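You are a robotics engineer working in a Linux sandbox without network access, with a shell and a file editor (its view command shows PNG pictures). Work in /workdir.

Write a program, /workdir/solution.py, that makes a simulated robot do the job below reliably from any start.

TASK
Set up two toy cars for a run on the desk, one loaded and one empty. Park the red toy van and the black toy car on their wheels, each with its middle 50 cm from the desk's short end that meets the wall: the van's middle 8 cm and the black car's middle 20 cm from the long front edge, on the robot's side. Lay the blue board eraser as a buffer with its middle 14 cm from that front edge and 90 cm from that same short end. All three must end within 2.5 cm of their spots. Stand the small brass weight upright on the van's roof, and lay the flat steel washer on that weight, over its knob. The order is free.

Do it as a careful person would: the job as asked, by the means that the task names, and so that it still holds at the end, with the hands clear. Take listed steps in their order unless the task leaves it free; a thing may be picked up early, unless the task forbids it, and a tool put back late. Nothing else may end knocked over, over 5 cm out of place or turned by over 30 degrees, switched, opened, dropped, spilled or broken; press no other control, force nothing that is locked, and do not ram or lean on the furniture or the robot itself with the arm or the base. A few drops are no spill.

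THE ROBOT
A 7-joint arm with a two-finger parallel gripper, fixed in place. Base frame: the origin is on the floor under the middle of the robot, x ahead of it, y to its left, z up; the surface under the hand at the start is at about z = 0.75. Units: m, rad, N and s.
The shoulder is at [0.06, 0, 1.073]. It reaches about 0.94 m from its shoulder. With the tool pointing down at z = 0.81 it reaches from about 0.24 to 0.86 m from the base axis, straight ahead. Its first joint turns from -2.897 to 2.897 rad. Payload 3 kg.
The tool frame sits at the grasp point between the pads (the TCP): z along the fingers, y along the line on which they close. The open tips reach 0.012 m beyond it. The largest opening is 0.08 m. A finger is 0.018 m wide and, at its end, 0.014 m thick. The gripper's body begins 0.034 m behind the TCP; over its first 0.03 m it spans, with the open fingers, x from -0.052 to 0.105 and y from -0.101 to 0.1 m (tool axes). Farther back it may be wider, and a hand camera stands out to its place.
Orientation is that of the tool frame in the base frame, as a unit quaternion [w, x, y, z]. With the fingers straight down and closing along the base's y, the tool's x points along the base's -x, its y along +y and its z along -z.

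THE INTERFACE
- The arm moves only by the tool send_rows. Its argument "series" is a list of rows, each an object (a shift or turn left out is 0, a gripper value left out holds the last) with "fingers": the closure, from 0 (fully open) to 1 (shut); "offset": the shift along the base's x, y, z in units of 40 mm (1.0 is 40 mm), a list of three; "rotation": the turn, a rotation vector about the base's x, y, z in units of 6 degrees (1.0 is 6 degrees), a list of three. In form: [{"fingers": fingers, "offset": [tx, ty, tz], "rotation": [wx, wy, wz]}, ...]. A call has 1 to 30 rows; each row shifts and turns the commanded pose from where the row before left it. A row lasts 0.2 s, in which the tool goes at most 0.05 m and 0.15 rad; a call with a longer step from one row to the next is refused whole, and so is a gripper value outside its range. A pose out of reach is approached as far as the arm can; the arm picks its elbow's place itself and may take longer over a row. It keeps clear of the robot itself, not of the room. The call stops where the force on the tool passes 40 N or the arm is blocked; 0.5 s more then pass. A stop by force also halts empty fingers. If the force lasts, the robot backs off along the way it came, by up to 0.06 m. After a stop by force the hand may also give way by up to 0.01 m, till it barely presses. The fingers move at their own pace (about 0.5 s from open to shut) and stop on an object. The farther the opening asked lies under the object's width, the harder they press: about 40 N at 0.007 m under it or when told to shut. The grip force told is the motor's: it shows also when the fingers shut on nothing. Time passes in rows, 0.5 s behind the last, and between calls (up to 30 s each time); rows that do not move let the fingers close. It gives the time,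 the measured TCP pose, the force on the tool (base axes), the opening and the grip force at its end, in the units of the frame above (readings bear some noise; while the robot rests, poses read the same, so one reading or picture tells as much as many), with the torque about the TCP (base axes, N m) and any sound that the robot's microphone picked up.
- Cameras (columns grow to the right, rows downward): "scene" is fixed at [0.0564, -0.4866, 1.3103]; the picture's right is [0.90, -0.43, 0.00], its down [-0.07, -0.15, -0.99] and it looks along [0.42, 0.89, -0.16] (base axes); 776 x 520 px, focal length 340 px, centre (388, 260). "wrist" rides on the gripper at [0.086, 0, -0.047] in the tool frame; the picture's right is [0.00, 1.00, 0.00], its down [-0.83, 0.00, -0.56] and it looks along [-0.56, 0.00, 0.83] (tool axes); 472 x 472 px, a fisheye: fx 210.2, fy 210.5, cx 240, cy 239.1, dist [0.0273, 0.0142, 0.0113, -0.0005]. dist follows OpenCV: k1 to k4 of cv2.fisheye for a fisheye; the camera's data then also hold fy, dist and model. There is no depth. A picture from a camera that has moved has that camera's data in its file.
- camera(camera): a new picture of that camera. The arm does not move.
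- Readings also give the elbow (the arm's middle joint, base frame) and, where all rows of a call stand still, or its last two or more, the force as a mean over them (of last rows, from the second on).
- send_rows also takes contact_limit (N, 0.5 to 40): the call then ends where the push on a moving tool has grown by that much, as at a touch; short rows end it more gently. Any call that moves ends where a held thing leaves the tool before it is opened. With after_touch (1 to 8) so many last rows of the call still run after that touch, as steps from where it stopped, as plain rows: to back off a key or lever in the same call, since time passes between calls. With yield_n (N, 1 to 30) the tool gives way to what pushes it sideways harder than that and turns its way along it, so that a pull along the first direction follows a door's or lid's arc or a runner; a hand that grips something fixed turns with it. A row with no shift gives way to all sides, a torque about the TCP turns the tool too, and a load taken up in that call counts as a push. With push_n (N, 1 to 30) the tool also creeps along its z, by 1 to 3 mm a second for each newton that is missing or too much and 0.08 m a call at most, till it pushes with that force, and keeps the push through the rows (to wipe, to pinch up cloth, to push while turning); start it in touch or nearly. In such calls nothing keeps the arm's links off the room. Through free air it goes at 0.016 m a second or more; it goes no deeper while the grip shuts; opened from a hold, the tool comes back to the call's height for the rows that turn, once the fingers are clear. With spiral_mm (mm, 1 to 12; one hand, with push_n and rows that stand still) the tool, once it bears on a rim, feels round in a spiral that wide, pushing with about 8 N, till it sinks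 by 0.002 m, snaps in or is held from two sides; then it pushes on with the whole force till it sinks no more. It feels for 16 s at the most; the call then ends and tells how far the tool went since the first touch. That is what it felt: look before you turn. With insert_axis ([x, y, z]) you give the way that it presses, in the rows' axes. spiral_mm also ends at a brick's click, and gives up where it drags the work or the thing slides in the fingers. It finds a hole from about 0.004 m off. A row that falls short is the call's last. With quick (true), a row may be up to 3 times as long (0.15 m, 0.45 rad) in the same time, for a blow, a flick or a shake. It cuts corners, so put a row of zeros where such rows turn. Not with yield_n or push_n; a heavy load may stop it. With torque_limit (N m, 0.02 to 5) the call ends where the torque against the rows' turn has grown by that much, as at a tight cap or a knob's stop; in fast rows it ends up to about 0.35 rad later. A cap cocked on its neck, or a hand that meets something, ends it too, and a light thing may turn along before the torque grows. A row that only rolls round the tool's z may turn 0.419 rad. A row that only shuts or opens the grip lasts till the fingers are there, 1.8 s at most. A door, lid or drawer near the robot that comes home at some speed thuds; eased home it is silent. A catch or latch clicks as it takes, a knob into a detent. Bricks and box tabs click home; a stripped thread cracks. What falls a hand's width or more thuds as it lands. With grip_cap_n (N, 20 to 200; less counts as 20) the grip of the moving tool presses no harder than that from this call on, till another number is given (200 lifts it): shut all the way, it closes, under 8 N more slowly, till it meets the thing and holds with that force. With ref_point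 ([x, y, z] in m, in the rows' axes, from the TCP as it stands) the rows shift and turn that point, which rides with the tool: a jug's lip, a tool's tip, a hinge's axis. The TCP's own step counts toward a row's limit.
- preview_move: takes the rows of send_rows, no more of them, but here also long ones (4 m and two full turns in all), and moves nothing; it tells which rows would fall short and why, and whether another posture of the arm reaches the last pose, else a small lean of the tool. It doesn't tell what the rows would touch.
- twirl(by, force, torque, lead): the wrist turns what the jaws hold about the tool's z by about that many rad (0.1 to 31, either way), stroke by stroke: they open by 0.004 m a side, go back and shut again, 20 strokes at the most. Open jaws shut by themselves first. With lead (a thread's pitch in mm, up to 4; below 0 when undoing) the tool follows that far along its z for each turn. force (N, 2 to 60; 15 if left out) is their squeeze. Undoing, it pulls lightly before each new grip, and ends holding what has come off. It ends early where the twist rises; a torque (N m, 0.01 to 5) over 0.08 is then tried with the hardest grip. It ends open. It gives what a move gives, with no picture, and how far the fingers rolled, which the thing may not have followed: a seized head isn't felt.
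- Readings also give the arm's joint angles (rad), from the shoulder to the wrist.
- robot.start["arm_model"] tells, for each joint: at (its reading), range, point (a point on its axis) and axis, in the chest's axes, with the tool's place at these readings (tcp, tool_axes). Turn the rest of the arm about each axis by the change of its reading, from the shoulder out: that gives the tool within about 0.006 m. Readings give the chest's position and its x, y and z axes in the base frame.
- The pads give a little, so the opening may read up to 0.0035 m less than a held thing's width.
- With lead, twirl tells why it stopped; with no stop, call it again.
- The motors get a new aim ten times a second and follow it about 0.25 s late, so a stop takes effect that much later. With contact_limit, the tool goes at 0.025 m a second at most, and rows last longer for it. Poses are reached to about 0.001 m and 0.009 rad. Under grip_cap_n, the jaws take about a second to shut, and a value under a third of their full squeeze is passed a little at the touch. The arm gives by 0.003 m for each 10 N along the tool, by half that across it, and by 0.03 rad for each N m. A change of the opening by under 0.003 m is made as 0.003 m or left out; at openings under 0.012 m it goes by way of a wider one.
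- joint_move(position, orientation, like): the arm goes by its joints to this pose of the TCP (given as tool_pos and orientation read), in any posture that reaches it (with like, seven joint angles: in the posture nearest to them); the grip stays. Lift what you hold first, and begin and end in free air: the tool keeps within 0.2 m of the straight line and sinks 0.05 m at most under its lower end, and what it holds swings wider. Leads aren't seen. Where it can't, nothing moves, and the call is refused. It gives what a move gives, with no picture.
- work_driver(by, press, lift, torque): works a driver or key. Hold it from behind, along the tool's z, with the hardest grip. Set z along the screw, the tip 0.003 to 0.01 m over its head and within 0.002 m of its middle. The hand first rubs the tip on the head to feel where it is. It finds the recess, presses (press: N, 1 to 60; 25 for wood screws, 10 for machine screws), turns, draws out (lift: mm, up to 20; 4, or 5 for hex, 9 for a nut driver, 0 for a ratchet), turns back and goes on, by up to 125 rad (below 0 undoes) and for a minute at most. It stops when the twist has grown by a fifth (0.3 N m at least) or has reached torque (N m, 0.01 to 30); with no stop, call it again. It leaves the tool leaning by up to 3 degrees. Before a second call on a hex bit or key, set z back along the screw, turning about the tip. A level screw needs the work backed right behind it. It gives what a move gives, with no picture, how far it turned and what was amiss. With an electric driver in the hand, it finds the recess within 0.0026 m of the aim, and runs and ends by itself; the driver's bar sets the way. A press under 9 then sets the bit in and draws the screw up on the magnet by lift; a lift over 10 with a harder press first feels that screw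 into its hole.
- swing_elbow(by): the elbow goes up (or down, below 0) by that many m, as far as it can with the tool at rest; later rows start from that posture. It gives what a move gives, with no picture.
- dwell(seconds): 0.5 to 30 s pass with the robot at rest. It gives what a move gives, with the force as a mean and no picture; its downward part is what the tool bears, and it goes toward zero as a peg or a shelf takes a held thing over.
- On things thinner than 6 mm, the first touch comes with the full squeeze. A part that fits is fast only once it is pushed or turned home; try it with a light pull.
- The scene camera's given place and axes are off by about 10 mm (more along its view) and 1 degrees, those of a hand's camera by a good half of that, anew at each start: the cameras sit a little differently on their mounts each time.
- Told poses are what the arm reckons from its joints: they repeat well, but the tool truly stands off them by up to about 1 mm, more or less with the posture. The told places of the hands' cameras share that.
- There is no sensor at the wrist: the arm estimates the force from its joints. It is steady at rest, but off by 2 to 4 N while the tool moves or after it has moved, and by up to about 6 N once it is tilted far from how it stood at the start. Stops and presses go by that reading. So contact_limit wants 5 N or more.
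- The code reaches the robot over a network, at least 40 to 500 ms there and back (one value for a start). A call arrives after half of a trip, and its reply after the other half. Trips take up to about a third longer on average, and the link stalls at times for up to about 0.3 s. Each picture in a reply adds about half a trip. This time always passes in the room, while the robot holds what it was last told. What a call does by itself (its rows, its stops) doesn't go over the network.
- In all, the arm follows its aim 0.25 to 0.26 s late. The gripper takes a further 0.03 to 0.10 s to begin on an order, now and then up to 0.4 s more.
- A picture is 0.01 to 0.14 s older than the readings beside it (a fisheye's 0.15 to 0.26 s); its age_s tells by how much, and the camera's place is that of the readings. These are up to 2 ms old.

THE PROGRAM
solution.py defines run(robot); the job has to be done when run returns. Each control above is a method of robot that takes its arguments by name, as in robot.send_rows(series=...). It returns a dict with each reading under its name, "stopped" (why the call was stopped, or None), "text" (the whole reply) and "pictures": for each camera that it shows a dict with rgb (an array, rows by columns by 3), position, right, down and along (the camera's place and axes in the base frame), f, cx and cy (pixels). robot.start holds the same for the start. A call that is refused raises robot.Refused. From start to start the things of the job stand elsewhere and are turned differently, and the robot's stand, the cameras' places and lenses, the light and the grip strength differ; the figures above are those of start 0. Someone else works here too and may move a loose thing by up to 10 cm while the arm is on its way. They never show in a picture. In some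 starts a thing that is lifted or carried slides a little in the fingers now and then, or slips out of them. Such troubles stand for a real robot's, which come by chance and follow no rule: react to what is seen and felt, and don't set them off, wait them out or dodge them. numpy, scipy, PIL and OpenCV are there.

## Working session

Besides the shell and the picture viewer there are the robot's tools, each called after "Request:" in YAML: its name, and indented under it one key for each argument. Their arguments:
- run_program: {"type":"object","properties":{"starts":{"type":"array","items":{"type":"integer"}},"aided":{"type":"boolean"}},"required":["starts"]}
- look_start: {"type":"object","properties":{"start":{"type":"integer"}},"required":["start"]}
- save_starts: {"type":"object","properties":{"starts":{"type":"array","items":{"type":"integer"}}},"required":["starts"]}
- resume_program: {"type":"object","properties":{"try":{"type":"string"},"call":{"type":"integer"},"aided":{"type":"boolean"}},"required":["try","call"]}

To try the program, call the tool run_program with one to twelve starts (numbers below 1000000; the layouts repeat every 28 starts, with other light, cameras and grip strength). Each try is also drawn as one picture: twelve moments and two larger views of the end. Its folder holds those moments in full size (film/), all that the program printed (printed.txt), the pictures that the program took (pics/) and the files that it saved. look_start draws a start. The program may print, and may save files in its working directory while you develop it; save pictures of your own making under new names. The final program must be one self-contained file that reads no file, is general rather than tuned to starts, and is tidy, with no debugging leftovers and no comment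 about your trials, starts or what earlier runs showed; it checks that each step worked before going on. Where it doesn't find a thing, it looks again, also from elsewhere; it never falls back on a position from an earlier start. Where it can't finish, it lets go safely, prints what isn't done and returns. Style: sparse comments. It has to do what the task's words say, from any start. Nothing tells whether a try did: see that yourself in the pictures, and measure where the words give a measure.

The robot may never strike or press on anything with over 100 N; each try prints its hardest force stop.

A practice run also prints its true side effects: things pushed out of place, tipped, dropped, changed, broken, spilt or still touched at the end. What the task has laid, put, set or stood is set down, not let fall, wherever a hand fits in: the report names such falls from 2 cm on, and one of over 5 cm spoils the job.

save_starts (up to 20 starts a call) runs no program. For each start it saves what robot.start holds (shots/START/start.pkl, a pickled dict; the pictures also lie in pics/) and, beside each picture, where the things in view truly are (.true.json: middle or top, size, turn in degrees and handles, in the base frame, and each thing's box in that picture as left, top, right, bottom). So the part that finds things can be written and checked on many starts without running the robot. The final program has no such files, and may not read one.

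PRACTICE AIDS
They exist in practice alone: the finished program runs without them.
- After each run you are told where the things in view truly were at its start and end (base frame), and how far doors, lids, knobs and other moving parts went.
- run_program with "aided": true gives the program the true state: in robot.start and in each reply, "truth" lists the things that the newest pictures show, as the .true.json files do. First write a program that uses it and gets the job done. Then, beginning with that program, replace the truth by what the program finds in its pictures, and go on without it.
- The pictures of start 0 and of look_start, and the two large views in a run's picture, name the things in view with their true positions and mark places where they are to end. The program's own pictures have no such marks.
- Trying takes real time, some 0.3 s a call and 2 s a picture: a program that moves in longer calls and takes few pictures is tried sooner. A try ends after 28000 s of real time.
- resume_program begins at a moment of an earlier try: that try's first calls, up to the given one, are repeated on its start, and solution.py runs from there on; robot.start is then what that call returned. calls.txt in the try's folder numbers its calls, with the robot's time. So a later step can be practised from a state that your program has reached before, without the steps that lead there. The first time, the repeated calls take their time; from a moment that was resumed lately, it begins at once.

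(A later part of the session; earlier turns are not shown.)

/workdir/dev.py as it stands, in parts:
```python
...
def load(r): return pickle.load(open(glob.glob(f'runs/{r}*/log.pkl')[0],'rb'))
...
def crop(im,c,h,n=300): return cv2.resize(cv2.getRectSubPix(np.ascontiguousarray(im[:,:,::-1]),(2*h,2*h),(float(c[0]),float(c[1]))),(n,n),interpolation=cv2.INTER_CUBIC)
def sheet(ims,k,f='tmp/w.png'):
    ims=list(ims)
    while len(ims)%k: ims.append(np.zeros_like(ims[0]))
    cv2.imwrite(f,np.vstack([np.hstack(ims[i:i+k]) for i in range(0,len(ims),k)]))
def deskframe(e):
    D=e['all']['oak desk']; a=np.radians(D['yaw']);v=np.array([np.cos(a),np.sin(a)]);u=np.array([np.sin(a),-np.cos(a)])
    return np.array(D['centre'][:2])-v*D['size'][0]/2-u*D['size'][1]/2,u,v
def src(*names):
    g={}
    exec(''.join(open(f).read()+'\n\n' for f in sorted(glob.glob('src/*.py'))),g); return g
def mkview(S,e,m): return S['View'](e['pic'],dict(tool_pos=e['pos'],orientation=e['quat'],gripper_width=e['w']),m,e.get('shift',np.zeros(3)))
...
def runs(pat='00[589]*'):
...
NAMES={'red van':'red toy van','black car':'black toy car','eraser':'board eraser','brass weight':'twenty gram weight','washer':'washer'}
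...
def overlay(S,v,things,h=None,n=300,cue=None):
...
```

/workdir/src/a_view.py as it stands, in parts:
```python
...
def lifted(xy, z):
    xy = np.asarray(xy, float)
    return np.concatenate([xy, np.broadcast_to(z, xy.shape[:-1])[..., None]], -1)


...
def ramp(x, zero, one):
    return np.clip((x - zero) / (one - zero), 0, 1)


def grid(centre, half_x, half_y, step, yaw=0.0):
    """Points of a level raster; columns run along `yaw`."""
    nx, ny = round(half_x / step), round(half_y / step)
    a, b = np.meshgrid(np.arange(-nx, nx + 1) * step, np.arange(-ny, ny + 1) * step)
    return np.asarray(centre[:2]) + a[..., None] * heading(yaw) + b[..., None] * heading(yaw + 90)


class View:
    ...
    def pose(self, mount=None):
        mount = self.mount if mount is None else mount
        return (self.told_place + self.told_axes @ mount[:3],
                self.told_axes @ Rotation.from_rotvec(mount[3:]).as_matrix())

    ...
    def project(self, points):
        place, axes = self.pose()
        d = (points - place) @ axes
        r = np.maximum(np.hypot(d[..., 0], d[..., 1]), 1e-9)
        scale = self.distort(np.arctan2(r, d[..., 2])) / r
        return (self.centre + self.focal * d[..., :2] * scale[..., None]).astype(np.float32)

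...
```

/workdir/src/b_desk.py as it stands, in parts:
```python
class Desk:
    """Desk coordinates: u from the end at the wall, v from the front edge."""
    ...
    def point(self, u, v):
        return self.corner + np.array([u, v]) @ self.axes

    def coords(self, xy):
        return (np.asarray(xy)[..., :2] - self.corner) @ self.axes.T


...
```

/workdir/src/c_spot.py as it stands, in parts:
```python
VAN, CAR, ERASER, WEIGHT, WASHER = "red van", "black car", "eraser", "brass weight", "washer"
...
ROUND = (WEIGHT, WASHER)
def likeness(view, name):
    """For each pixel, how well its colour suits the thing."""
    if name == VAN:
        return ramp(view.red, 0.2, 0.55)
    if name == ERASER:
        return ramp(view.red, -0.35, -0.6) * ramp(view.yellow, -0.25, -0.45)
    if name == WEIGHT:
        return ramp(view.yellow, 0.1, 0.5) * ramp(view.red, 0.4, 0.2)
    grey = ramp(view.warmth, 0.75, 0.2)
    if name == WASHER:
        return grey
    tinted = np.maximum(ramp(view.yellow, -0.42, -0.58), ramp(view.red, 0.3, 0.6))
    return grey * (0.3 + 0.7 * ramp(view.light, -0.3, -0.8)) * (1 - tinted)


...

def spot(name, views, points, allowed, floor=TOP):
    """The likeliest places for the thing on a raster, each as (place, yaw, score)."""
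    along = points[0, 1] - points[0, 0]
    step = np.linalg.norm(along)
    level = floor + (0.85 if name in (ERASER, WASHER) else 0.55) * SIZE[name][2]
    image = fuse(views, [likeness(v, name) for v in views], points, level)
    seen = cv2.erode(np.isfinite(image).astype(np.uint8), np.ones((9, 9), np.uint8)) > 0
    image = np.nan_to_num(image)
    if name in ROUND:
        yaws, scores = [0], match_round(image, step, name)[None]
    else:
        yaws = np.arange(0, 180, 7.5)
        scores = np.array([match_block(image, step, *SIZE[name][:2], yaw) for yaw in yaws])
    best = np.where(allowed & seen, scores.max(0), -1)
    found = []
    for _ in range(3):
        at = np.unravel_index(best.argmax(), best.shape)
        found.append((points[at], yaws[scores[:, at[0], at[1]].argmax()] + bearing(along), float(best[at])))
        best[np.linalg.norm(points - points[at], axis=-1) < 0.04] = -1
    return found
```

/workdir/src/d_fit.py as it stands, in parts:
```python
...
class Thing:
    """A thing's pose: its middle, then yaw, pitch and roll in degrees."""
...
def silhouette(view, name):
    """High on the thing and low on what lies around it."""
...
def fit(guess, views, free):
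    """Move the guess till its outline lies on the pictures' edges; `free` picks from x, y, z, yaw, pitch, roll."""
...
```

```bash
cd /workdir && sed -n 7,70p runs/011_start0/out.txt | cut -c1-230
```

```text
  #47-47 t91 p14 sight red van -> red van(0.6625 0.1659 0.7620 y45 l0 s0.58)[err [-0.5  0.9 -2. ] y-0 tl0] |  w0.0800
  #50-50 t94 p15 is_still red van -> True |  w0.0800
  #47-55 t101 p15 pick red van -> ([ 0.0006 -0.      0.0031] ) | [ 0.6628  0.1664  0.7651 45.178   0.1058] w0.0285
      route (0.93 0.19 h12 y45) (0.91 0.18 h12 y-45) (0.83 0.18 h12 y-45) (0.74 0.11 h12 y-45) (0.66 0.09 h12 y-45) (0.58 0.09 h12 y-45) (0.50 0.08 h12 y-45) maxlift 12 n0
  #55-57 carry red van RAISED Mishap('it slipped from the fingers')
red van: it slipped from the fingers
  #57-60 t114 p15 let_go  -> None |  w0.0796
  #63-63 t121 p16 sight red van -> red van(0.5845 0.2333 0.7620 y-45 l0 s0.58)[err [-0.5 -0.7 -2. ] y-0 tl0] |  w0.0796
  #66-66 t129 p17 is_still red van -> True |  w0.0796
  #63-71 t136 p17 pick red van -> ([-0.008  0.     0.003] ) | [  0.5784   0.2385   0.765  -45.178    0.044 ] w0.0287
      route (0.82 0.18 h12 y-45) (0.77 0.15 h12 y-45) (0.72 0.11 h12 y-45) (0.66 0.11 h12 y-45) (0.60 0.10 h12 y-45) (0.55 0.10 h12 y-45) (0.49 0.08 h12 y-45) maxlift 12 n0
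  #71-74 t148 p17 carry red van -> [  0.2779   0.402    0.765  -45.2036   0.044 ] | [  0.279    0.4027   0.7771 -45.1341   0.1497] w0.0287
      stop#76 stopped in row 14: the force on the tool changed by as much as was asked; the commanded po [0.278, 0.4022, 0.7651] [1.1, -0.8, -0.6] 0.0287
  #76-80 t158 p17 release red van -> None | [  0.2779   0.4018   0.8039 -45.1341   0.0439] w0.0796
  #83-83 t161 p18 sight red van -> red van(0.2839 0.3968 0.7620 y-45 l0 s0.51)[err [-0.1  0.8 -2. ] y-0 tl0] |  w0.0796
  #89-89 t174 p19 sight black car -> black car(0.8314 0.3025 0.7600 y-17 l0 s0.68)[err [-1.6  0.5 -2. ] y0 tl0] |  w0.0796
  #92-92 t177 p20 is_still black car -> True |  w0.0796
  #89-96 t183 p20 pick black car -> ([-0.0097  0.      0.0038] ) | [  0.8389   0.3003   0.7668 163.4226  19.7851] w0.0289
      route (0.96 0.41 h12 y163) (1.05 0.34 h12 y138) (1.00 0.22 h12 y133) (0.88 0.18 h12 y133) (0.75 0.17 h12 y133) (0.63 0.18 h12 y133) (0.51 0.20 h12 y135) maxlift 12 n0
      stop#99 stopped in row 14: the held thing left the tool; the commanded pose is now the measured on [0.6386, 0.1838, 0.7819] [1.0, -1.4, 0.2] 0.0
  #96-99 carry black car RAISED Mishap('it slipped from the fingers')
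black car: it slipped from the fingers
  #99-102 t200 p20 let_go  -> None |  w0.0798
  #105-105 t207 p21 sight black car -> black car(0.6278 0.1832 0.7600 y-59 l0 s0.04)[err [19.8 -6.8 -2. ] y-20 tl0] |  w0.0798
  #105-105 t207 p21 search black car -> black car(0.6078 0.1895 0.7600 y-38 l0 s0.82)[err [-0.2 -0.5 -2. ] y1 tl0] |  w0.0798
  #105-105 t207 p21 sight black car -> black car(0.6090 0.1900 0.7600 y-38 l0 s0.68)[err [ 1. -0. -2.] y1 tl0] |  w0.0798
  #108-108 t212 p22 sight black car -> black car(0.6071 0.1905 0.7600 y-39 l0 s0.72)[err [-0.9  0.5 -2. ] y-0 tl0] |  w0.0798
  #108-108 pick black car(0.6071 0.1905 0.7600 y-39 l0 s0.72)[err [-0.9  0.5 -2. ] y-0 tl0] RAISED Mishap('there is no room to take the black car')
black car: there is no room to take the black car
  #108-111 t216 p22 let_go  -> None |  w0.0798
  #113-113 t217 p23 sight black car -> black car(0.6069 0.1902 0.7600 y-39 l0 s0.72)[err [-1.1  0.2 -2. ] y0 tl0] |  w0.0798
  #113-113 pick black car(0.6069 0.1902 0.7600 y-39 l0 s0.72)[err [-1.1  0.2 -2. ] y0 tl0] RAISED Mishap('there is no room to take the black car')
black car: there is no room to take the black car
  #113-116 t220 p23 let_go  -> None |  w0.0798
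  #118-118 t222 p24 sight black car -> black car(0.6073 0.1905 0.7600 y-39 l0 s0.70)[err [-0.7  0.5 -2. ] y-0 tl0] |  w0.0798
  #118-118 pick black car(0.6073 0.1905 0.7600 y-39 l0 s0.70)[err [-0.7  0.5 -2. ] y-0 tl0] RAISED Mishap('there is no room to take the black car')
black car: there is no room to take the black car
  #118-121 t225 p24 let_go  -> None |  w0.0798
  #123-123 t226 p25 sight black car -> black car(0.6072 0.1902 0.7600 y-39 l0 s0.71)[err [-0.8  0.2 -2. ] y0 tl0] |  w0.0798
  #123-123 pick black car(0.6072 0.1902 0.7600 y-39 l0 s0.71)[err [-0.8  0.2 -2. ] y0 tl0] RAISED Mishap('there is no room to take the black car')
black car: there is no room to take the black car
  #123-126 t230 p25 let_go  -> None |  w0.0798
  #128-128 t231 p26 sight black car -> black car(0.6071 0.1903 0.7600 y-39 l0 s0.72)[err [-0.9  0.3 -2. ] y0 tl0] |  w0.0798
  #128-128 pick black car(0.6071 0.1903 0.7600 y-39 l0 s0.72)[err [-0.9  0.3 -2. ] y0 tl0] RAISED Mishap('there is no room to take the black car')
black car: there is no room to take the black car
  #128-131 t234 p26 let_go  -> None |  w0.0798
  #133-133 t235 p27 sight black car -> black car(0.6072 0.1911 0.7600 y-39 l0 s0.71)[err [-0.8  1.1 -2. ] y0 tl0] |  w0.0798
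  #133-133 pick black car(0.6072 0.1911 0.7600 y-39 l0 s0.71)[err [-0.8  1.1 -2. ] y0 tl0] RAISED Mishap('there is no room to take the black car')
black car: there is no room to take the black car
  #133-136 t239 p27 let_go  -> None |  w0.0798
  #138-138 t240 p28 sight black car -> black car(0.6071 0.1905 0.7600 y-39 l0 s0.72)[err [-0.9  0.5 -2. ] y-0 tl0] |  w0.0798
  #138-138 pick black car(0.6071 0.1905 0.7600 y-39 l0 s0.72)[err [-0.9  0.5 -2. ] y-0 tl0] RAISED Mishap('there is no room to take the black car')
black car: there is no room to take the black car
  #138-141 t243 p28 let_go  -> None |  w0.0798
  #143-143 t244 p29 sight black car -> black car(0.6071 0.1902 0.7600 y-39 l0 s0.71)[err [-0.9  0.2 -2. ] y-0 tl0] |  w0.0798
  #143-143 pick black car(0.6071 0.1902 0.7600 y-39 l0 s0.71)[err [-0.9  0.2 -2. ] y-0 tl0] RAISED Mishap('there is no room to take the black car')
black car: there is no room to take the black car
  #143-146 t248 p29 let_go  -> None |  w0.0798
  #148-148 t249 p30 sight black car -> black car(0.6073 0.1905 0.7600 y-39 l0 s0.70)[err [-0.7  0.5 -2. ] y0 tl0] |  w0.0798
  #148-148 pick black car(0.6073 0.1905 0.7600 y-39 l0 s0.70)[err [-0.7  0.5 -2. ] y0 tl0] RAISED Mishap('there is no room to take the black car')
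black car: there is no room to take the black car
  #148-151 t252 p30 let_go  -> None |  w0.0798
  #153-153 t254 p31 sight black car -> black car(0.6071 0.1903 0.7600 y-39 l0 s0.72)[err [-0.9  0.3 -2. ] y0 tl0] |  w0.0798
  #153-153 pick black car(0.6071 0.1903 0.7600 y-39 l0 s0.72)[err [-0.9  0.3 -2. ] y0 tl0] RAISED Mishap('there is no room to take the black car')
```

```bash
cd /workdir && sed -n 7,100p runs/011_start3/out.txt | grep -v is_still | cut -c1-200
```

```text
  #46-46 t100 p14 sight red van -> red van(0.5554 0.0854 0.7620 y45 l0 s0.63)[err [-0.6  0.4 -2. ] y-0 tl0] |  w0.0801
  #46-53 t112 p15 pick red van -> ([ 0.0001 -0.      0.0033] ) | [ 0.5552  0.0858  0.7653 45.0283  0.1497] w0.0286
      route (0.91 0.10 h12 y45) (0.91 0.14 h12 y-45) (0.87 0.23 h12 y-45) (0.77 0.22 h12 y-45) (0.69 0.15 h12 y-45) (0.60 0.09 h12 y-45) (0.50 0.08 h12 y-45) maxlift 12 n0
  #53-54 carry red van RAISED Mishap('it slipped from the fingers')
red van: it slipped from the fingers
  #54-57 t119 p15 let_go  -> None |  w0.0799
  #60-60 t122 p16 sight red van -> red van(0.5550 0.0860 0.7620 y45 l0 s0.64)[err [-0.  0. -2.] y0 tl0] |  w0.0799
  #60-67 t134 p17 pick red van -> ([-0.      0.      0.0033] ) | [ 0.5552  0.0858  0.7653 44.9226  0.1935] w0.0286
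      route (0.91 0.10 h12 y45) (0.91 0.14 h12 y-45) (0.87 0.23 h12 y-45) (0.77 0.22 h12 y-45) (0.69 0.15 h12 y-45) (0.60 0.11 h12 y-45) (0.50 0.08 h12 y-45) maxlift 12 n0
  #67-70 carry red van RAISED Mishap('it slipped from the fingers')
red van: it slipped from the fingers
  #70-73 t154 p17 let_go  -> None |  w0.0801
  #76-76 t158 p18 sight red van -> red van(0.4181 0.2700 0.7620 y-45 l0 s0.58)[err [ 0.1 -0.  -2. ] y-0 tl0] |  w0.0801
  #76-83 t174 p19 pick red van -> ([-0.0002  0.      0.0031] ) | [  0.4186   0.2702   0.7651 134.6104   0.0442] w0.0286
      route (0.68 0.14 h12 y135) (0.66 0.11 h12 y135) (0.63 0.09 h12 y135) (0.59 0.09 h12 y135) (0.56 0.09 h12 y135) (0.53 0.09 h12 y135) (0.50 0.08 h12 y135) maxlift 12 n0
  #83-85 t181 p19 carry red van -> [  0.2489   0.3588   0.7651 134.6932   0.0442] | [  0.25     0.3593   0.777  134.6104   0.0442] w0.0286
      stop#87 stopped in row 15: the force on the tool changed by as much as was asked; the commanded po [0.2488, 0.3588, 0.7652] [-0.1, 0.7, 2.4] 0.0286
  #87-91 t193 p19 release red van -> None | [  0.2484   0.3584   0.8035 135.0773  -0.1314] w0.0796
  #94-94 t196 p20 sight red van -> red van(0.2479 0.3584 0.7620 y-45 l0 s0.58)[err [-1.1  0.4 -2. ] y0 tl0] |  w0.0796
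  #100-100 t211 p21 sight black car -> black car(0.7920 0.2481 0.7600 y-17 l0 s0.66)[err [ 0.   1.1 -2. ] y-0 tl0] |  w0.0796
  #100-107 t222 p22 pick black car -> ([ 0.0078 -0.      0.0052] ) | [  0.7996   0.246    0.7652 -17.3785   0.3227] w0.0288
      route (0.97 0.39 h12 y-17) (1.05 0.33 h12 y-47) (0.99 0.21 h12 y-47) (0.86 0.23 h12 y-47) (0.75 0.19 h12 y-47) (0.62 0.17 h12 y-47) (0.51 0.20 h12 y-45) maxlift 12 n0
  #107-112 t247 p22 carry black car -> [  0.3394   0.4379   0.7652 -45.343    0.3227] | [  0.3406   0.4398   0.7767 -45.3889   0.2728] w0.0288
      stop#114 stopped in row 14: the force on the tool changed by as much as was asked; the commanded po [0.3389, 0.4377, 0.7652] [1.1, 1.1, 1.7] 0.0288
  #114-118 t258 p22 release black car -> None | [  0.3389   0.4375   0.7999 -45.3896   0.0269] w0.0799
  #121-121 t266 p23 sight black car -> black car(0.3325 0.4429 0.7600 y-45 l0 s0.71)[err [-0.5 -0.1 -2. ] y-0 tl0] |  w0.0799
  #125-125 t276 p24 sight brass weight -> brass weight(0.4801 0.0854 0.7583 y0 l0 s0.63)[err [-0.9  0.4  0.3] y0 tl0] |  w0.0799
  #125-135 t291 p25 pick brass weight -> ([-0.0003  0.      0.0058] ) | [ 0.4802  0.0849  0.7641 59.9031 -0.3283] w0.0147
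      route (0.86 0.05 h12 y60) (0.89 0.12 h12 y45) (0.87 0.21 h12 y45) (0.76 0.19 h12 y45) (0.66 0.12 h12 y45) (0.55 0.12 h12 y45) (0.49 0.08 h29 y45) maxlift 29 n8
  #135-137 carry brass weight RAISED Mishap('it slipped from the fingers')
brass weight: it slipped from the fingers
  #137-140 t305 p25 let_go  -> None |  w0.0801
  #143-143 t308 p26 sight brass weight -> brass weight(0.5733 0.2228 0.7583 y0 l0 s0.65)[err [-0.7  0.8  0.3] y0 tl0] |  w0.0801
  #143-151 t321 p27 pick brass weight -> ([0.0006 0.     0.006 ] ) | [ 0.5738  0.2232  0.7643 45.1337  0.1676] w0.0147
      route (0.83 0.21 h12 y45) (0.77 0.20 h12 y45) (0.71 0.13 h12 y45) (0.64 0.12 h12 y45) (0.58 0.12 h12 y45) (0.51 0.12 h12 y45) (0.49 0.08 h29 y45) maxlift 29 n8
  #151-154 t334 p27 carry brass weight -> [ 0.2405  0.3666  0.7643 45.2825  0.1676] | [ 0.242   0.3672  0.7936 45.1337  0.1676] w0.0147
      stop#156 stopped in row 8: the force on the tool changed by as much as was asked; the commanded pos [0.24, 0.3671, 0.788] [0.2, 0.3, 2.3] 0.0147
  #156-160 t344 p27 release brass weight -> None | [ 0.2399  0.3671  0.8196 45.5396  0.5114] w0.0801
  #163-163 t347 p28 sight brass weight -> brass weight(0.2381 0.3664 0.7823 y0 l0 s0.82)[err [-0.9  0.4  0.3] y0 tl6] |  w0.0801
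  #168-168 t359 p29 sight washer -> washer(0.6630 -0.0486 0.7512 y0 l0 s0.62)[err [0.  0.4 0.2] y-0 tl0] |  w0.0801
      stop#173 stopped in row 19: the force on the tool changed by as much as was asked; the commanded po [0.6626, -0.0487, 0.7623] [0.5, -0.6, 3.4] 0.04
  #168-175 t373 p29 pick washer -> ([-0.0002 -0.      0.0111] ) | [ 0.6627 -0.0485  0.7623 29.907  -0.2215] w0.0227
      route (1.08 0.09 h12 y30) (0.99 0.17 h12 y45) (0.88 0.21 h12 y45) (0.77 0.21 h12 y45) (0.66 0.13 h12 y45) (0.55 0.13 h12 y45) (0.49 0.08 h46 y45) maxlift 46 n8
      stop#177 stopped in row 12: the held thing left the tool; the commanded pose is now the measured on [0.6628, 0.0597, 0.7736] [0.9, -0.2, 1.3] 0.0
  #175-177 carry washer RAISED Mishap('it slipped from the fingers')
washer: it slipped from the fingers
  #177-180 t384 p29 let_go  -> None |  w0.0801
  #183-183 t387 p30 sight washer -> washer(0.6695 0.0568 0.7512 y0 l0 s0.01)[err [ 7.5 30.8  0.2] y0 tl0] |  w0.0801
  #183-183 t387 p30 search washer -> washer(0.6614 0.0273 0.7512 y-45 l0 s0.99)[err [-0.6  1.3  0.2] y0 tl0] |  w0.0801
  #183-183 t387 p30 sight washer -> washer(0.6619 0.0269 0.7512 y0 l0 s0.55)[err [-0.1  0.9  0.2] y0 tl0] |  w0.0801
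  #185-185 t389 p31 sight washer -> washer(0.6621 0.0272 0.7512 y0 l0 s0.67)[err [0.1 1.2 0.2] y0 tl0] |  w0.0801
      stop#190 stopped in row 18: the force on the tool changed by as much as was asked; the commanded po [0.6624, 0.0271, 0.7622] [0.6, -0.6, 2.2] 0.04
  #185-192 t403 p31 pick washer -> ([0.0002 0.     0.011 ] ) | [ 0.6625  0.0271  0.7622 45.2838 -0.    ] w0.0227
      route (1.03 0.14 h12 y45) (0.94 0.22 h12 y45) (0.84 0.22 h12 y45) (0.74 0.18 h12 y45) (0.64 0.13 h12 y45) (0.54 0.13 h12 y45) (0.49 0.08 h46 y45) maxlift 46 n9
      stop#195 stopped in row 14: the held thing left the tool; the commanded pose is now the measured on [0.42, 0.2635, 0.7735] [1.2, 0.1, 1.5] 0.0
  #192-195 carry washer RAISED Mishap('it slipped from the fingers')
washer: it slipped from the fingers
  #195-198 t420 p31 let_go  -> None |  w0.0801
  #201-201 t424 p32 sight washer -> washer(0.4238 0.2691 0.7512 y0 l0 s0.02)[err [-26.2  10.1   0.2] y0 tl0] |  w0.0801
  #201-201 t424 p32 search washer -> washer(0.4496 0.2590 0.7512 y-45 l0 s0.94)[err [-0.4  0.   0.2] y0 tl0] |  w0.0801
  #201-201 t424 p32 sight washer -> washer(0.4496 0.2601 0.7512 y0 l0 s0.64)[err [-0.4  1.1  0.2] y0 tl0] |  w0.0801
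  #205-205 t431 p33 sight washer -> washer(0.4496 0.2599 0.7512 y0 l0 s0.57)[err [-0.4  0.9  0.2] y0 tl0] |  w0.0801
      stop#211 stopped in row 14: the force on the tool changed by as much as was asked; the commanded po [0.4496, 0.2594, 0.7626] [1.1, -0.8, 1.6] 0.04
  #205-213 t446 p33 pick washer -> ([-0.0002  0.      0.0115] ) | [ 0.4497  0.2596  0.7627 44.7726  0.0623] w0.0227
      route (0.71 0.15 h12 y45) (0.68 0.13 h12 y45) (0.63 0.13 h12 y45) (0.58 0.13 h12 y45) (0.54 0.13 h12 y45) (0.49 0.12 h29 y45) (0.49 0.08 h46 y45) maxlift 46 n8
  #213-216 t457 p33 carry washer -> [ 0.2377  0.3665  0.7627 45.2825  0.0623] | [ 0.2391  0.367   0.8087 45.2835 -0.0792] w0.0227
  #219-223 t469 p34 release washer -> None | [ 0.2374  0.3663  0.814  45.2838  0.1058] w0.0801
  #226-232 t485 p37 sight washer -> washer(0.2365 0.3661 0.7863 y0 l10 s0.58)[err [-0.5  0.1  1.3] y0 tl9] |  w0.0801
  #236-236 t499 p38 sight eraser -> eraser(0.5118 0.1634 0.7640 y45 l0 s0.82)[err [-0.2  0.4  0. ] y-0 tl0] |  w0.0801
  #236-243 t511 p39 pick eraser -> ([-0.0002 -0.      0.0029] ) | [ 0.5116  0.1634  0.7669 45.0281  0.0362] w0.0323
      route (0.82 0.13 h12 y45) (0.83 0.13 h12 y45) (0.85 0.14 h12 y45) (0.86 0.14 h12 y45) (0.88 0.14 h12 y45) (0.90 0.14 h12 y45) (0.90 0.14 h12 y45) maxlift 12 n0
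  #243-245 t516 p39 carry eraser -> [ 0.5733  0.1175  0.7669 44.8867  0.0362] | [ 0.5732  0.1175  0.7797 45.0285  0.1936] w0.0323
      stop#246 stopped in row 14: the force on the tool changed by as much as was asked; the commanded po [0.5729, 0.118, 0.7668] [-0.2, -0.4, 3.3] 0.0323
  #246-250 t527 p39 release eraser -> None | [ 0.5727  0.1178  0.81   44.5173 -0.106 ] w0.0796
  #253-253 t530 p40 sight eraser -> eraser(0.5727 0.1184 0.7640 y44 l0 s0.82)[err [-0.3  0.4  0. ] y0 tl0] |  w0.0796
  #253-256 t535 p40 let_go  -> None |  w0.0796
Done.
```

```bash
cd /workdir && cat >> dev.py <<'P'
def devruns(pat):
    for d in sorted(glob.glob('runs/'+pat)):
        if os.path.exists(d+'/dev.pkl'):
            D=pickle.load(open(d+'/dev.pkl','rb'))
            for e in D['log']: e['shift']=D['shift']
            yield os.path.basename(d),D
def heat(H,K=2):
    im=cv2.applyColorMap(np.clip(H/0.2*255,0,255).astype(np.uint8),cv2.COLORMAP_JET); im[H<0]=255
    return cv2.resize(im,None,fx=K,fy=K,interpolation=cv2.INTER_NEAREST)[::-1].copy()
P
cat > t_fixed.py <<'P'
from dev import *
import sys
ims=[]
for r,D in devruns(sys.argv[1]):
    im=heat(D['fixed']); cv2.putText(im,r,(5,430),0,0.6,(0,0,0)); ims.append(im)
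sheet(ims,2)
P
python t_fixed.py '011*'; grep -n "brass" runs/011_start0/out.txt | head -20 | cut -c1-200
```

```text
3:  #43-43 t59 p13 search brass weight -> brass weight(0.9128 -0.1512 0.7583 y-45 l0 s1.18)[err [ 3.378e+02 -1.912e+02  3.000e-01] y-0 tl0] |  w0.0800
77:  #166-166 t272 p33 sight brass weight -> brass weight(0.9039 -0.1428 0.7580 y216 l90 s0.30)[err [ 328.9 -182.8    0. ] y-0 tl0] |  w0.0798
78:  #166-166 t272 p33 search brass weight -> brass weight(0.9368 -0.1867 0.7583 y-45 l0 s1.04)[err [ 3.618e+02 -2.267e+02  3.000e-01] y-0 tl0] |  w0.0798
79:  #166-166 t272 p33 sight brass weight -> brass weight(0.9361 -0.1836 0.7580 y303 l90 s0.33)[err [ 361.1 -223.6    0. ] y-0 tl0] |  w0.0798
80:  #173-173 t284 p35 search brass weight -> brass weight(0.7844 -0.0618 0.7583 y-45 l0 s1.19)[err [ 209.4 -101.8    0.3] y-0 tl0] |  w0.0798
81:  #166-173 t284 p35 find brass weight -> None |  w0.0798
82:  #177-177 t290 p36 sight brass weight -> brass weight(0.7812 -0.0569 0.7580 y291 l90 s0.24)[err [206.2 -96.9   0. ] y-0 tl0] |  w0.0798
83:  #177-177 t290 p36 search brass weight -> brass weight(0.7800 -0.1113 0.7583 y-45 l0 s0.65)[err [ 205.  -151.3    0.3] y-0 tl0] |  w0.0798
84:  #177-177 t290 p36 sight brass weight -> brass weight(0.7739 -0.1083 0.7580 y285 l90 s0.18)[err [ 198.9 -148.3    0. ] y-0 tl0] |  w0.0798
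85:  #183-183 t304 p38 search brass weight -> brass weight(0.7730 -0.1014 0.7583 y-45 l0 s1.12)[err [ 198.  -141.4    0.3] y-0 tl0] |  w0.0798
86:  #177-183 t304 p38 find brass weight -> None |  w0.0798
87:  #186-186 t310 p39 sight brass weight -> brass weight(0.7686 -0.0938 0.7580 y198 l90 s0.42)[err [ 193.6 -133.8    0. ] y0 tl0] |  w0.0798
88:  #189-189 t313 p40 is_still brass weight -> True |  w0.0798
89:  #186-193 pick brass weight(0.7686 -0.0938 0.7580 y198 l90 s0.42)[err [ 193.6 -133.8    0. ] y0 tl0] RAISED Mishap('the fingers did not get the brass weight')
90:brass weight: the fingers did not get the brass weight
92:  #199-199 t327 p41 sight brass weight -> brass weight(0.7711 -0.0958 0.7580 y200 l90 s0.20)[err [ 196.1 -135.8    0. ] y0 tl0] |  w0.0794
93:  #199-199 t327 p41 search brass weight -> brass weight(0.7798 -0.1278 0.7583 y-45 l0 s0.84)[err [ 204.8 -167.8    0.3] y-0 tl0] |  w0.0794
94:  #199-199 t327 p41 sight brass weight -> brass weight(0.7776 -0.1226 0.7580 y-4 l90 s0.31)[err [ 202.6 -162.6    0. ] y-0 tl0] |  w0.0794
95:  #205-205 t340 p43 search brass weight -> brass weight(0.7813 -0.1264 0.7583 y-45 l0 s1.03)[err [ 206.3 -166.4    0.3] y-0 tl0] |  w0.0794
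96:  #199-205 t340 p43 find brass weight -> None |  w0.0794
```

View /workdir/tmp/w.png

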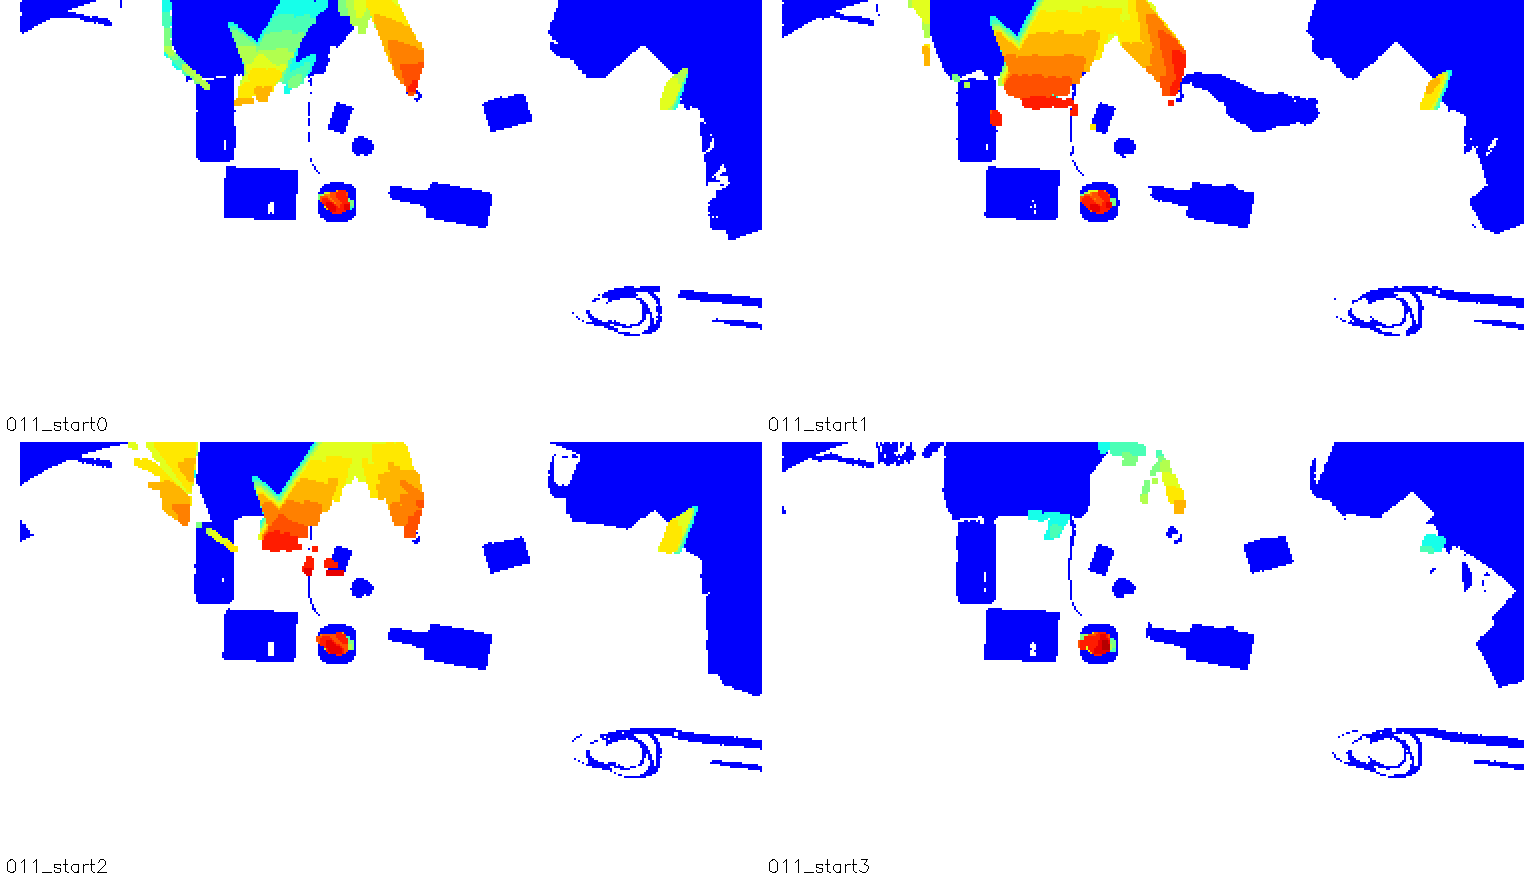

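```bash
cd /workdir && cat > t_w.py <<'P'
from dev import *
S=src(); globals().update(S); ims=[]
def sets():
    for r,L,m in runs('009*'): yield r,[e for e in L if e['tag']=='survey'],m,L[0]
    for r,D in devruns('011*'): yield r,[e for e in D['log'] if e['tag'].startswith('learn')],D['mount'],D['log'][5]
for r,E,m,e0 in sets():
    if r not in ('009_start13','011_start0','011_start1','009_start5'): continue
    V=[mkview(S,e,m) for e in E]; T=E[-1]['all'][NAMES[WEIGHT]]; c,u,v=deskframe(e0); dk=Desk(c,-45)
    near=sorted(V,key=lambda v:np.linalg.norm(v.pose()[0][:2]-T['centre'][:2]))[:3]
    tp=lifted(dk.point(1.27,0.11),0.75); tv=min(V,key=lambda v:np.linalg.norm(v.pose()[0]-tp))
    row=[]
    for w,p,h in [(w,np.array(T['centre']),22) for w in near]+[(tv,tp,80)]:
        px=w.project(p); row.append(crop(np.clip(w.rgb,0,255).astype(np.uint8),px,h,190)); row.append(crop(np.dstack([likeness(w,WEIGHT)*255]*3).astype(np.uint8),px,h,190))
        l=likeness(w,WEIGHT); x,y=px.astype(int); hh=6 if h<50 else 60; k=l[y-hh:y+hh,x-hh:x+hh]>0.6
        print(r,h,'uv',dk.coords(p),[np.percentile(a[y-hh:y+hh,x-hh:x+hh][k],[10,50,90]) for a in (w.yellow,w.red,w.light)] if k.any() else None)
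    ims+=row
sheet(ims,8)
P
python t_w.py
```

```text
009_start13 22 uv [0.64 0.02] [array([0.35, 0.4 , 0.43]), array([-0.03,  0.  ,  0.06]), array([-0.27, -0.13,  0.03])]
009_start13 22 uv [0.64 0.02] [array([0.35, 0.44, 0.63]), array([0.01, 0.07, 0.16]), array([-0.44, -0.25, -0.02])]
009_start13 22 uv [0.64 0.02] [array([0.36, 0.42, 0.59]), array([-0.02,  0.04,  0.1 ]), array([-0.41, -0.12,  0.04])]
009_start13 80 uv [1.27 0.11] [array([0.37, 0.58, 1.09]), array([0.  , 0.07, 0.11]), array([-0.7 , -0.31, -0.03])]
009_start5 22 uv [0.72 0.25] [array([0.36, 0.4 , 0.44]), array([-0.04, -0.01,  0.01]), array([-0.35, -0.18, -0.1 ])]
009_start5 22 uv [0.72 0.25] [array([0.36, 0.43, 0.53]), array([-0.02,  0.06,  0.1 ]), array([-0.5 , -0.24,  0.19])]
009_start5 22 uv [0.72 0.25] [array([0.36, 0.44, 0.54]), array([-0.  ,  0.04,  0.17]), array([-0.69, -0.21,  0.07])]
009_start5 80 uv [1.27 0.11] None
011_start0 22 uv [0.96 0.04] [array([0.36, 0.4 , 0.43]), array([-0.05, -0.02,  0.  ]), array([-0.11, -0.  ,  0.17])]
011_start0 22 uv [0.96 0.04] [array([0.35, 0.44, 0.54]), array([-0.02,  0.04,  0.14]), array([-0.56, -0.23, -0.12])]
011_start0 22 uv [0.96 0.04] None
011_start0 80 uv [1.27 0.11] [array([0.37, 0.53, 1.15]), array([0.04, 0.08, 0.12]), array([-0.66, -0.4 , -0.08])]
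011_start1 22 uv [0.78 0.23] [array([0.36, 0.42, 0.47]), array([-0.04, -0.02,  0.05]), array([-0.32, -0.11,  0.01])]
011_start1 22 uv [0.78 0.23] [array([0.38, 0.45, 0.57]), array([-0.03,  0.03,  0.16]), array([-0.63, -0.22, -0.13])]
011_start1 22 uv [0.78 0.23] [array([0.36, 0.42, 0.53]), array([-0.02,  0.05,  0.13]), array([-0.5 , -0.22,  0.12])]
011_start1 80 uv [1.27 0.11] [array([0.38, 0.58, 1.16]), array([0.03, 0.08, 0.13]), array([-0.78, -0.39, -0.11])]
```

View /workdir/tmp/w.png

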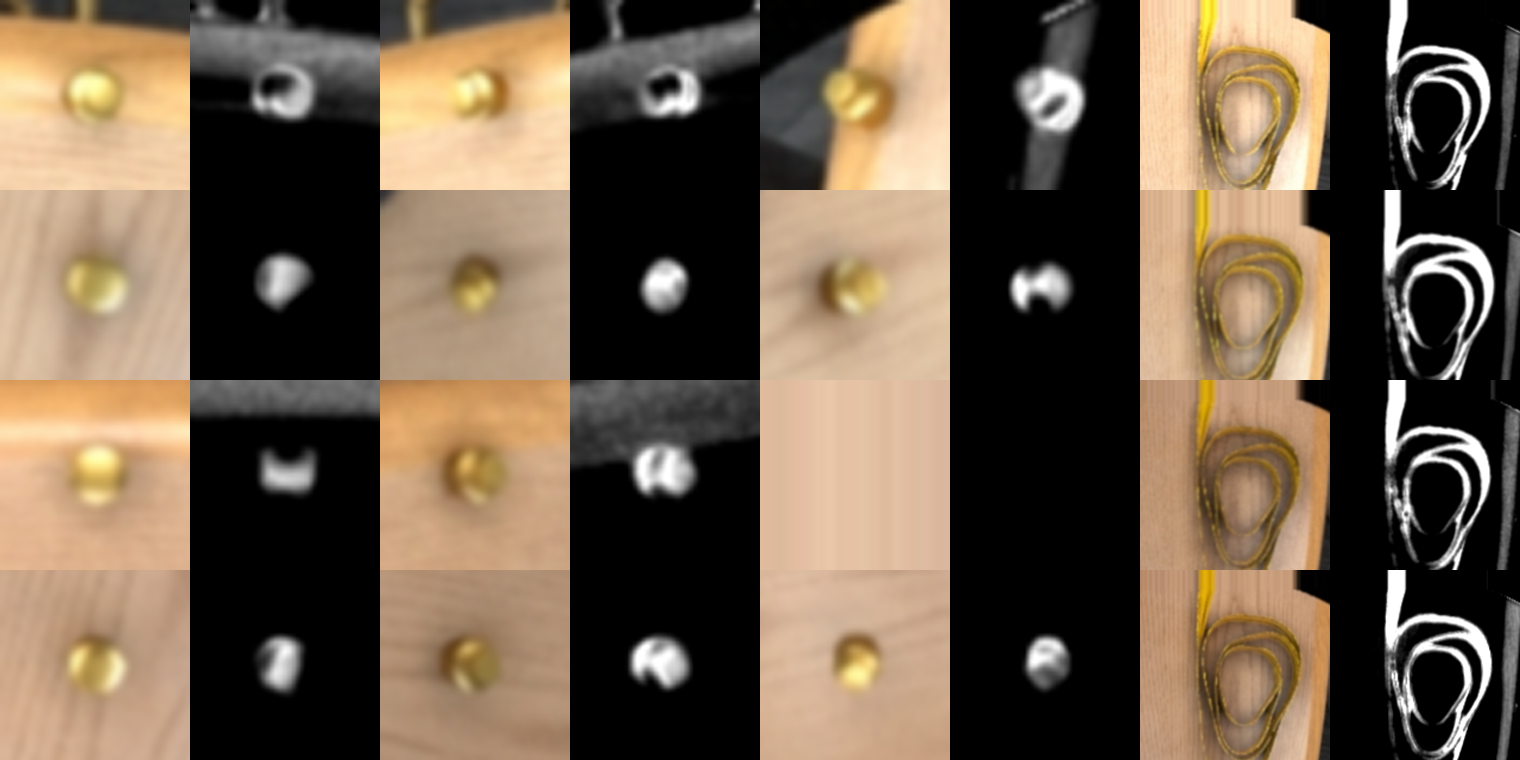

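```bash
cd /workdir && python - <<'P'
p='src/c_spot.py'; s=open(p).read()
s=s.replace("        return ramp(view.yellow, 0.1, 0.5) * ramp(view.red, 0.4, 0.2)\n","        return ramp(view.yellow - 1.5 * np.clip(view.red, -0.2, 0.5), 0.0, 0.45) * ramp(view.warmth, 0.3, 0.6)\n")
s=s.replace('''def spot(name''','''def sprawling(mask, step):
    """Where the mask belongs to a patch much too long for the weight, such as a measuring tape."""
    labels, _ = ndimage.label(ndimage.binary_dilation(mask, iterations=round(0.004 / step)))
    lengths = [step * np.hypot(*labels[box].shape) for box in ndimage.find_objects(labels)]
    return np.r_[0, lengths][labels] > 0.07


def spot(name''')
s=s.replace('''    if name in ROUND:
        yaws, scores = [0]''','''    if name == WEIGHT:
        seen &= ~sprawling(image > 0.6, step)
    if name in ROUND:
        yaws, scores = [0]''')
open(p,'w').write(s)
P
cat >> dev.py <<'P'
def surveys(pat='0*'):
    for r,L,m in runs('009*'):
        c,u,v=deskframe(L[0]); yield r,[e for e in L if e['tag']=='survey'],m,c
    for r,D in devruns(pat): yield r,[e for e in D['log'] if e['tag'].startswith('learn')],D['mount'],D['desk'][0]
P
cat > t_w.py <<'P'
from dev import *
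import sys
S=src(); globals().update(S); ims=[]
for r,E,m,c in surveys(sys.argv[1]):
    V=[mkview(S,e,m) for e in E]; dk=Desk(c,-45); pts=grid(dk.point(0.75,0.26),0.75,0.3,0.002,-45); ok=(dk.coords(pts)>0.005).all(-1); out=r
    for n in (WEIGHT,WASHER):
        T=E[-1]['all'][NAMES[n]]; out+=' | %s'%dk.coords(T['centre'])
        for xy,_,sc in spot(n,V,pts,ok): out+=' %s%.2f'%('*' if np.linalg.norm(xy-T['centre'][:2])<0.006 else str(dk.coords(xy)),sc)
    print(out)
P
python t_w.py '01[01]*'
```

```text
009_start10 | [0.57 0.11] *0.67 [0.78 0.36]0.12 [0.77 0.32]0.10 | [0.97 0.03] *0.66 [1.21 0.11]0.03 [0.32 0.35]0.02
009_start12 | [0.76 0.28] *0.62 [1.17 0.14]0.10 [0.78 0.36]0.10 | [0.94 0.06] *0.72 [0.61 0.53]0.07 [0.32 0.53]0.05
009_start13 | [0.64 0.02] *0.49 [1.39 0.01]0.13 [0.78 0.36]0.13 | [1.07 0.11] *0.70 [1.14 0.03]0.04 [1.22 0.13]0.04
009_start14 | [0.65 0.14] *0.65 [1.17 0.14]0.10 [0.78 0.36]0.07 | [1.22 0.03] *0.68 [1.21 0.13]0.04 [1.12 0.03]0.02
009_start16 | [0.82 0.12] *0.62 [0.78 0.36]0.12 [0.77 0.32]0.08 | [0.79 0.12] *0.53 [0.31 0.51]0.09 [1.14 0.55]0.04
009_start23 | [0.82 0.21] *0.67 [0.78 0.36]0.14 [0.77 0.32]0.11 | [0.97 0.03] *0.78 [1.22 0.13]0.04 [0.29 0.34]0.02
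009_start3 | [0.86 0.05] *0.62 [0.78 0.36]0.15 [0.77 0.32]0.12 | [1.08 0.08] *0.82 [0.3  0.51]0.05 [0.83 0.53]0.04
009_start5 | [0.72 0.25] *0.66 [0.78 0.36]0.10 [0.77 0.32]0.07 | [1.08 0.06] *0.57 [0.31 0.51]0.08 [0.32 0.35]0.02
010_start0 | [0.96 0.03] *0.57 [0.78 0.36]0.18 [1.15 0.09]0.17 | [1.11 0.08] *0.78 [0.3 0.5]0.07 [1.21 0.13]0.04
010_start1 | [0.77 0.23] *0.69 [0.78 0.36]0.16 [0.77 0.31]0.11 | [0.96 0.03] *0.65 [0.3  0.51]0.04 [1.21 0.13]0.03
010_start2 | [1.03 0.14] *0.69 [0.78 0.36]0.17 [0.77 0.31]0.13 | [0.79 0.17] *0.74 [0.3 0.5]0.06 [0.62 0.49]0.05
010_start3 | [0.86 0.05] *0.72 [0.78 0.36]0.16 [0.77 0.31]0.12 | [1.08 0.08] *0.76 [0.3  0.51]0.07 [0.83 0.53]0.06
011_start0 | [0.96 0.03] *0.55 [0.78 0.36]0.18 [0.77 0.31]0.12 | [1.11 0.08] *0.75 [0.3  0.51]0.10 [1.21 0.13]0.03
011_start1 | [0.77 0.23] *0.70 [0.78 0.36]0.16 [0.77 0.31]0.11 | [0.96 0.03] *0.66 [0.3  0.51]0.10 [0.83 0.53]0.03
011_start2 | [1.03 0.14] *0.68 [0.78 0.36]0.17 [0.77 0.31]0.13 | [0.79 0.17] *0.73 [0.3 0.5]0.05 [1.22 0.13]0.03
011_start3 | [0.86 0.05] *0.73 [0.78 0.36]0.16 [0.77 0.31]0.11 | [1.08 0.08] *0.76 [0.3  0.51]0.08 [0.61 0.53]0.03
```

```bash
cd /workdir && cat > t_h.py <<'P'
from dev import *
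import sys
S=src(); globals().update(S); ims=[]
for r,D in devruns(sys.argv[1]):
    for e in D['log']:
        if e['tag'].endswith('crown_weight'):
            v=mkview(S,e,D['mount']); T=e['all']['washer']; W=e['all'][NAMES[WEIGHT]]
            loc=(np.array(T['centre'])-v.tcp)@v.tool
            g=Thing(WASHER,v.tcp+v.tool@[0,0,0.011]); f=fit(g,[v],(0,1)); w=Thing(WEIGHT,W['centre']); fw=fit(w,[v],(0,1))
            print(r,'true in hand',loc*1000,T['tilt'],'fit',(f.place-v.tcp)@v.tool*1000,'%.2f'%f.score,'weight',(fw.place-w.place)@v.tool*1000,'%.2f'%fw.score)
            ims+=[overlay(S,v,[f,fw],70,380),overlay(S,v,[f],70,380,silhouette(v,WASHER))]
sheet(ims,4)
P
python t_h.py '011*'
```

```text
011_start1 true in hand [ 0.33 -0.22 10.5 ] 0 fit [-1.38  0.36 11.  ] 0.40 weight [-9.24  0.63 -0.02] 0.27
011_start2 true in hand [-0.49  0.12 10.9 ] 0 fit [-1.46  0.53 11.  ] 0.39 weight [-7.79 -0.16  0.  ] 0.24
011_start3 true in hand [ 0.09  0.15 10.7 ] 1 fit [-0.91  0.33 11.  ] 0.39 weight [-8.73 -0.13  0.01] 0.22
```

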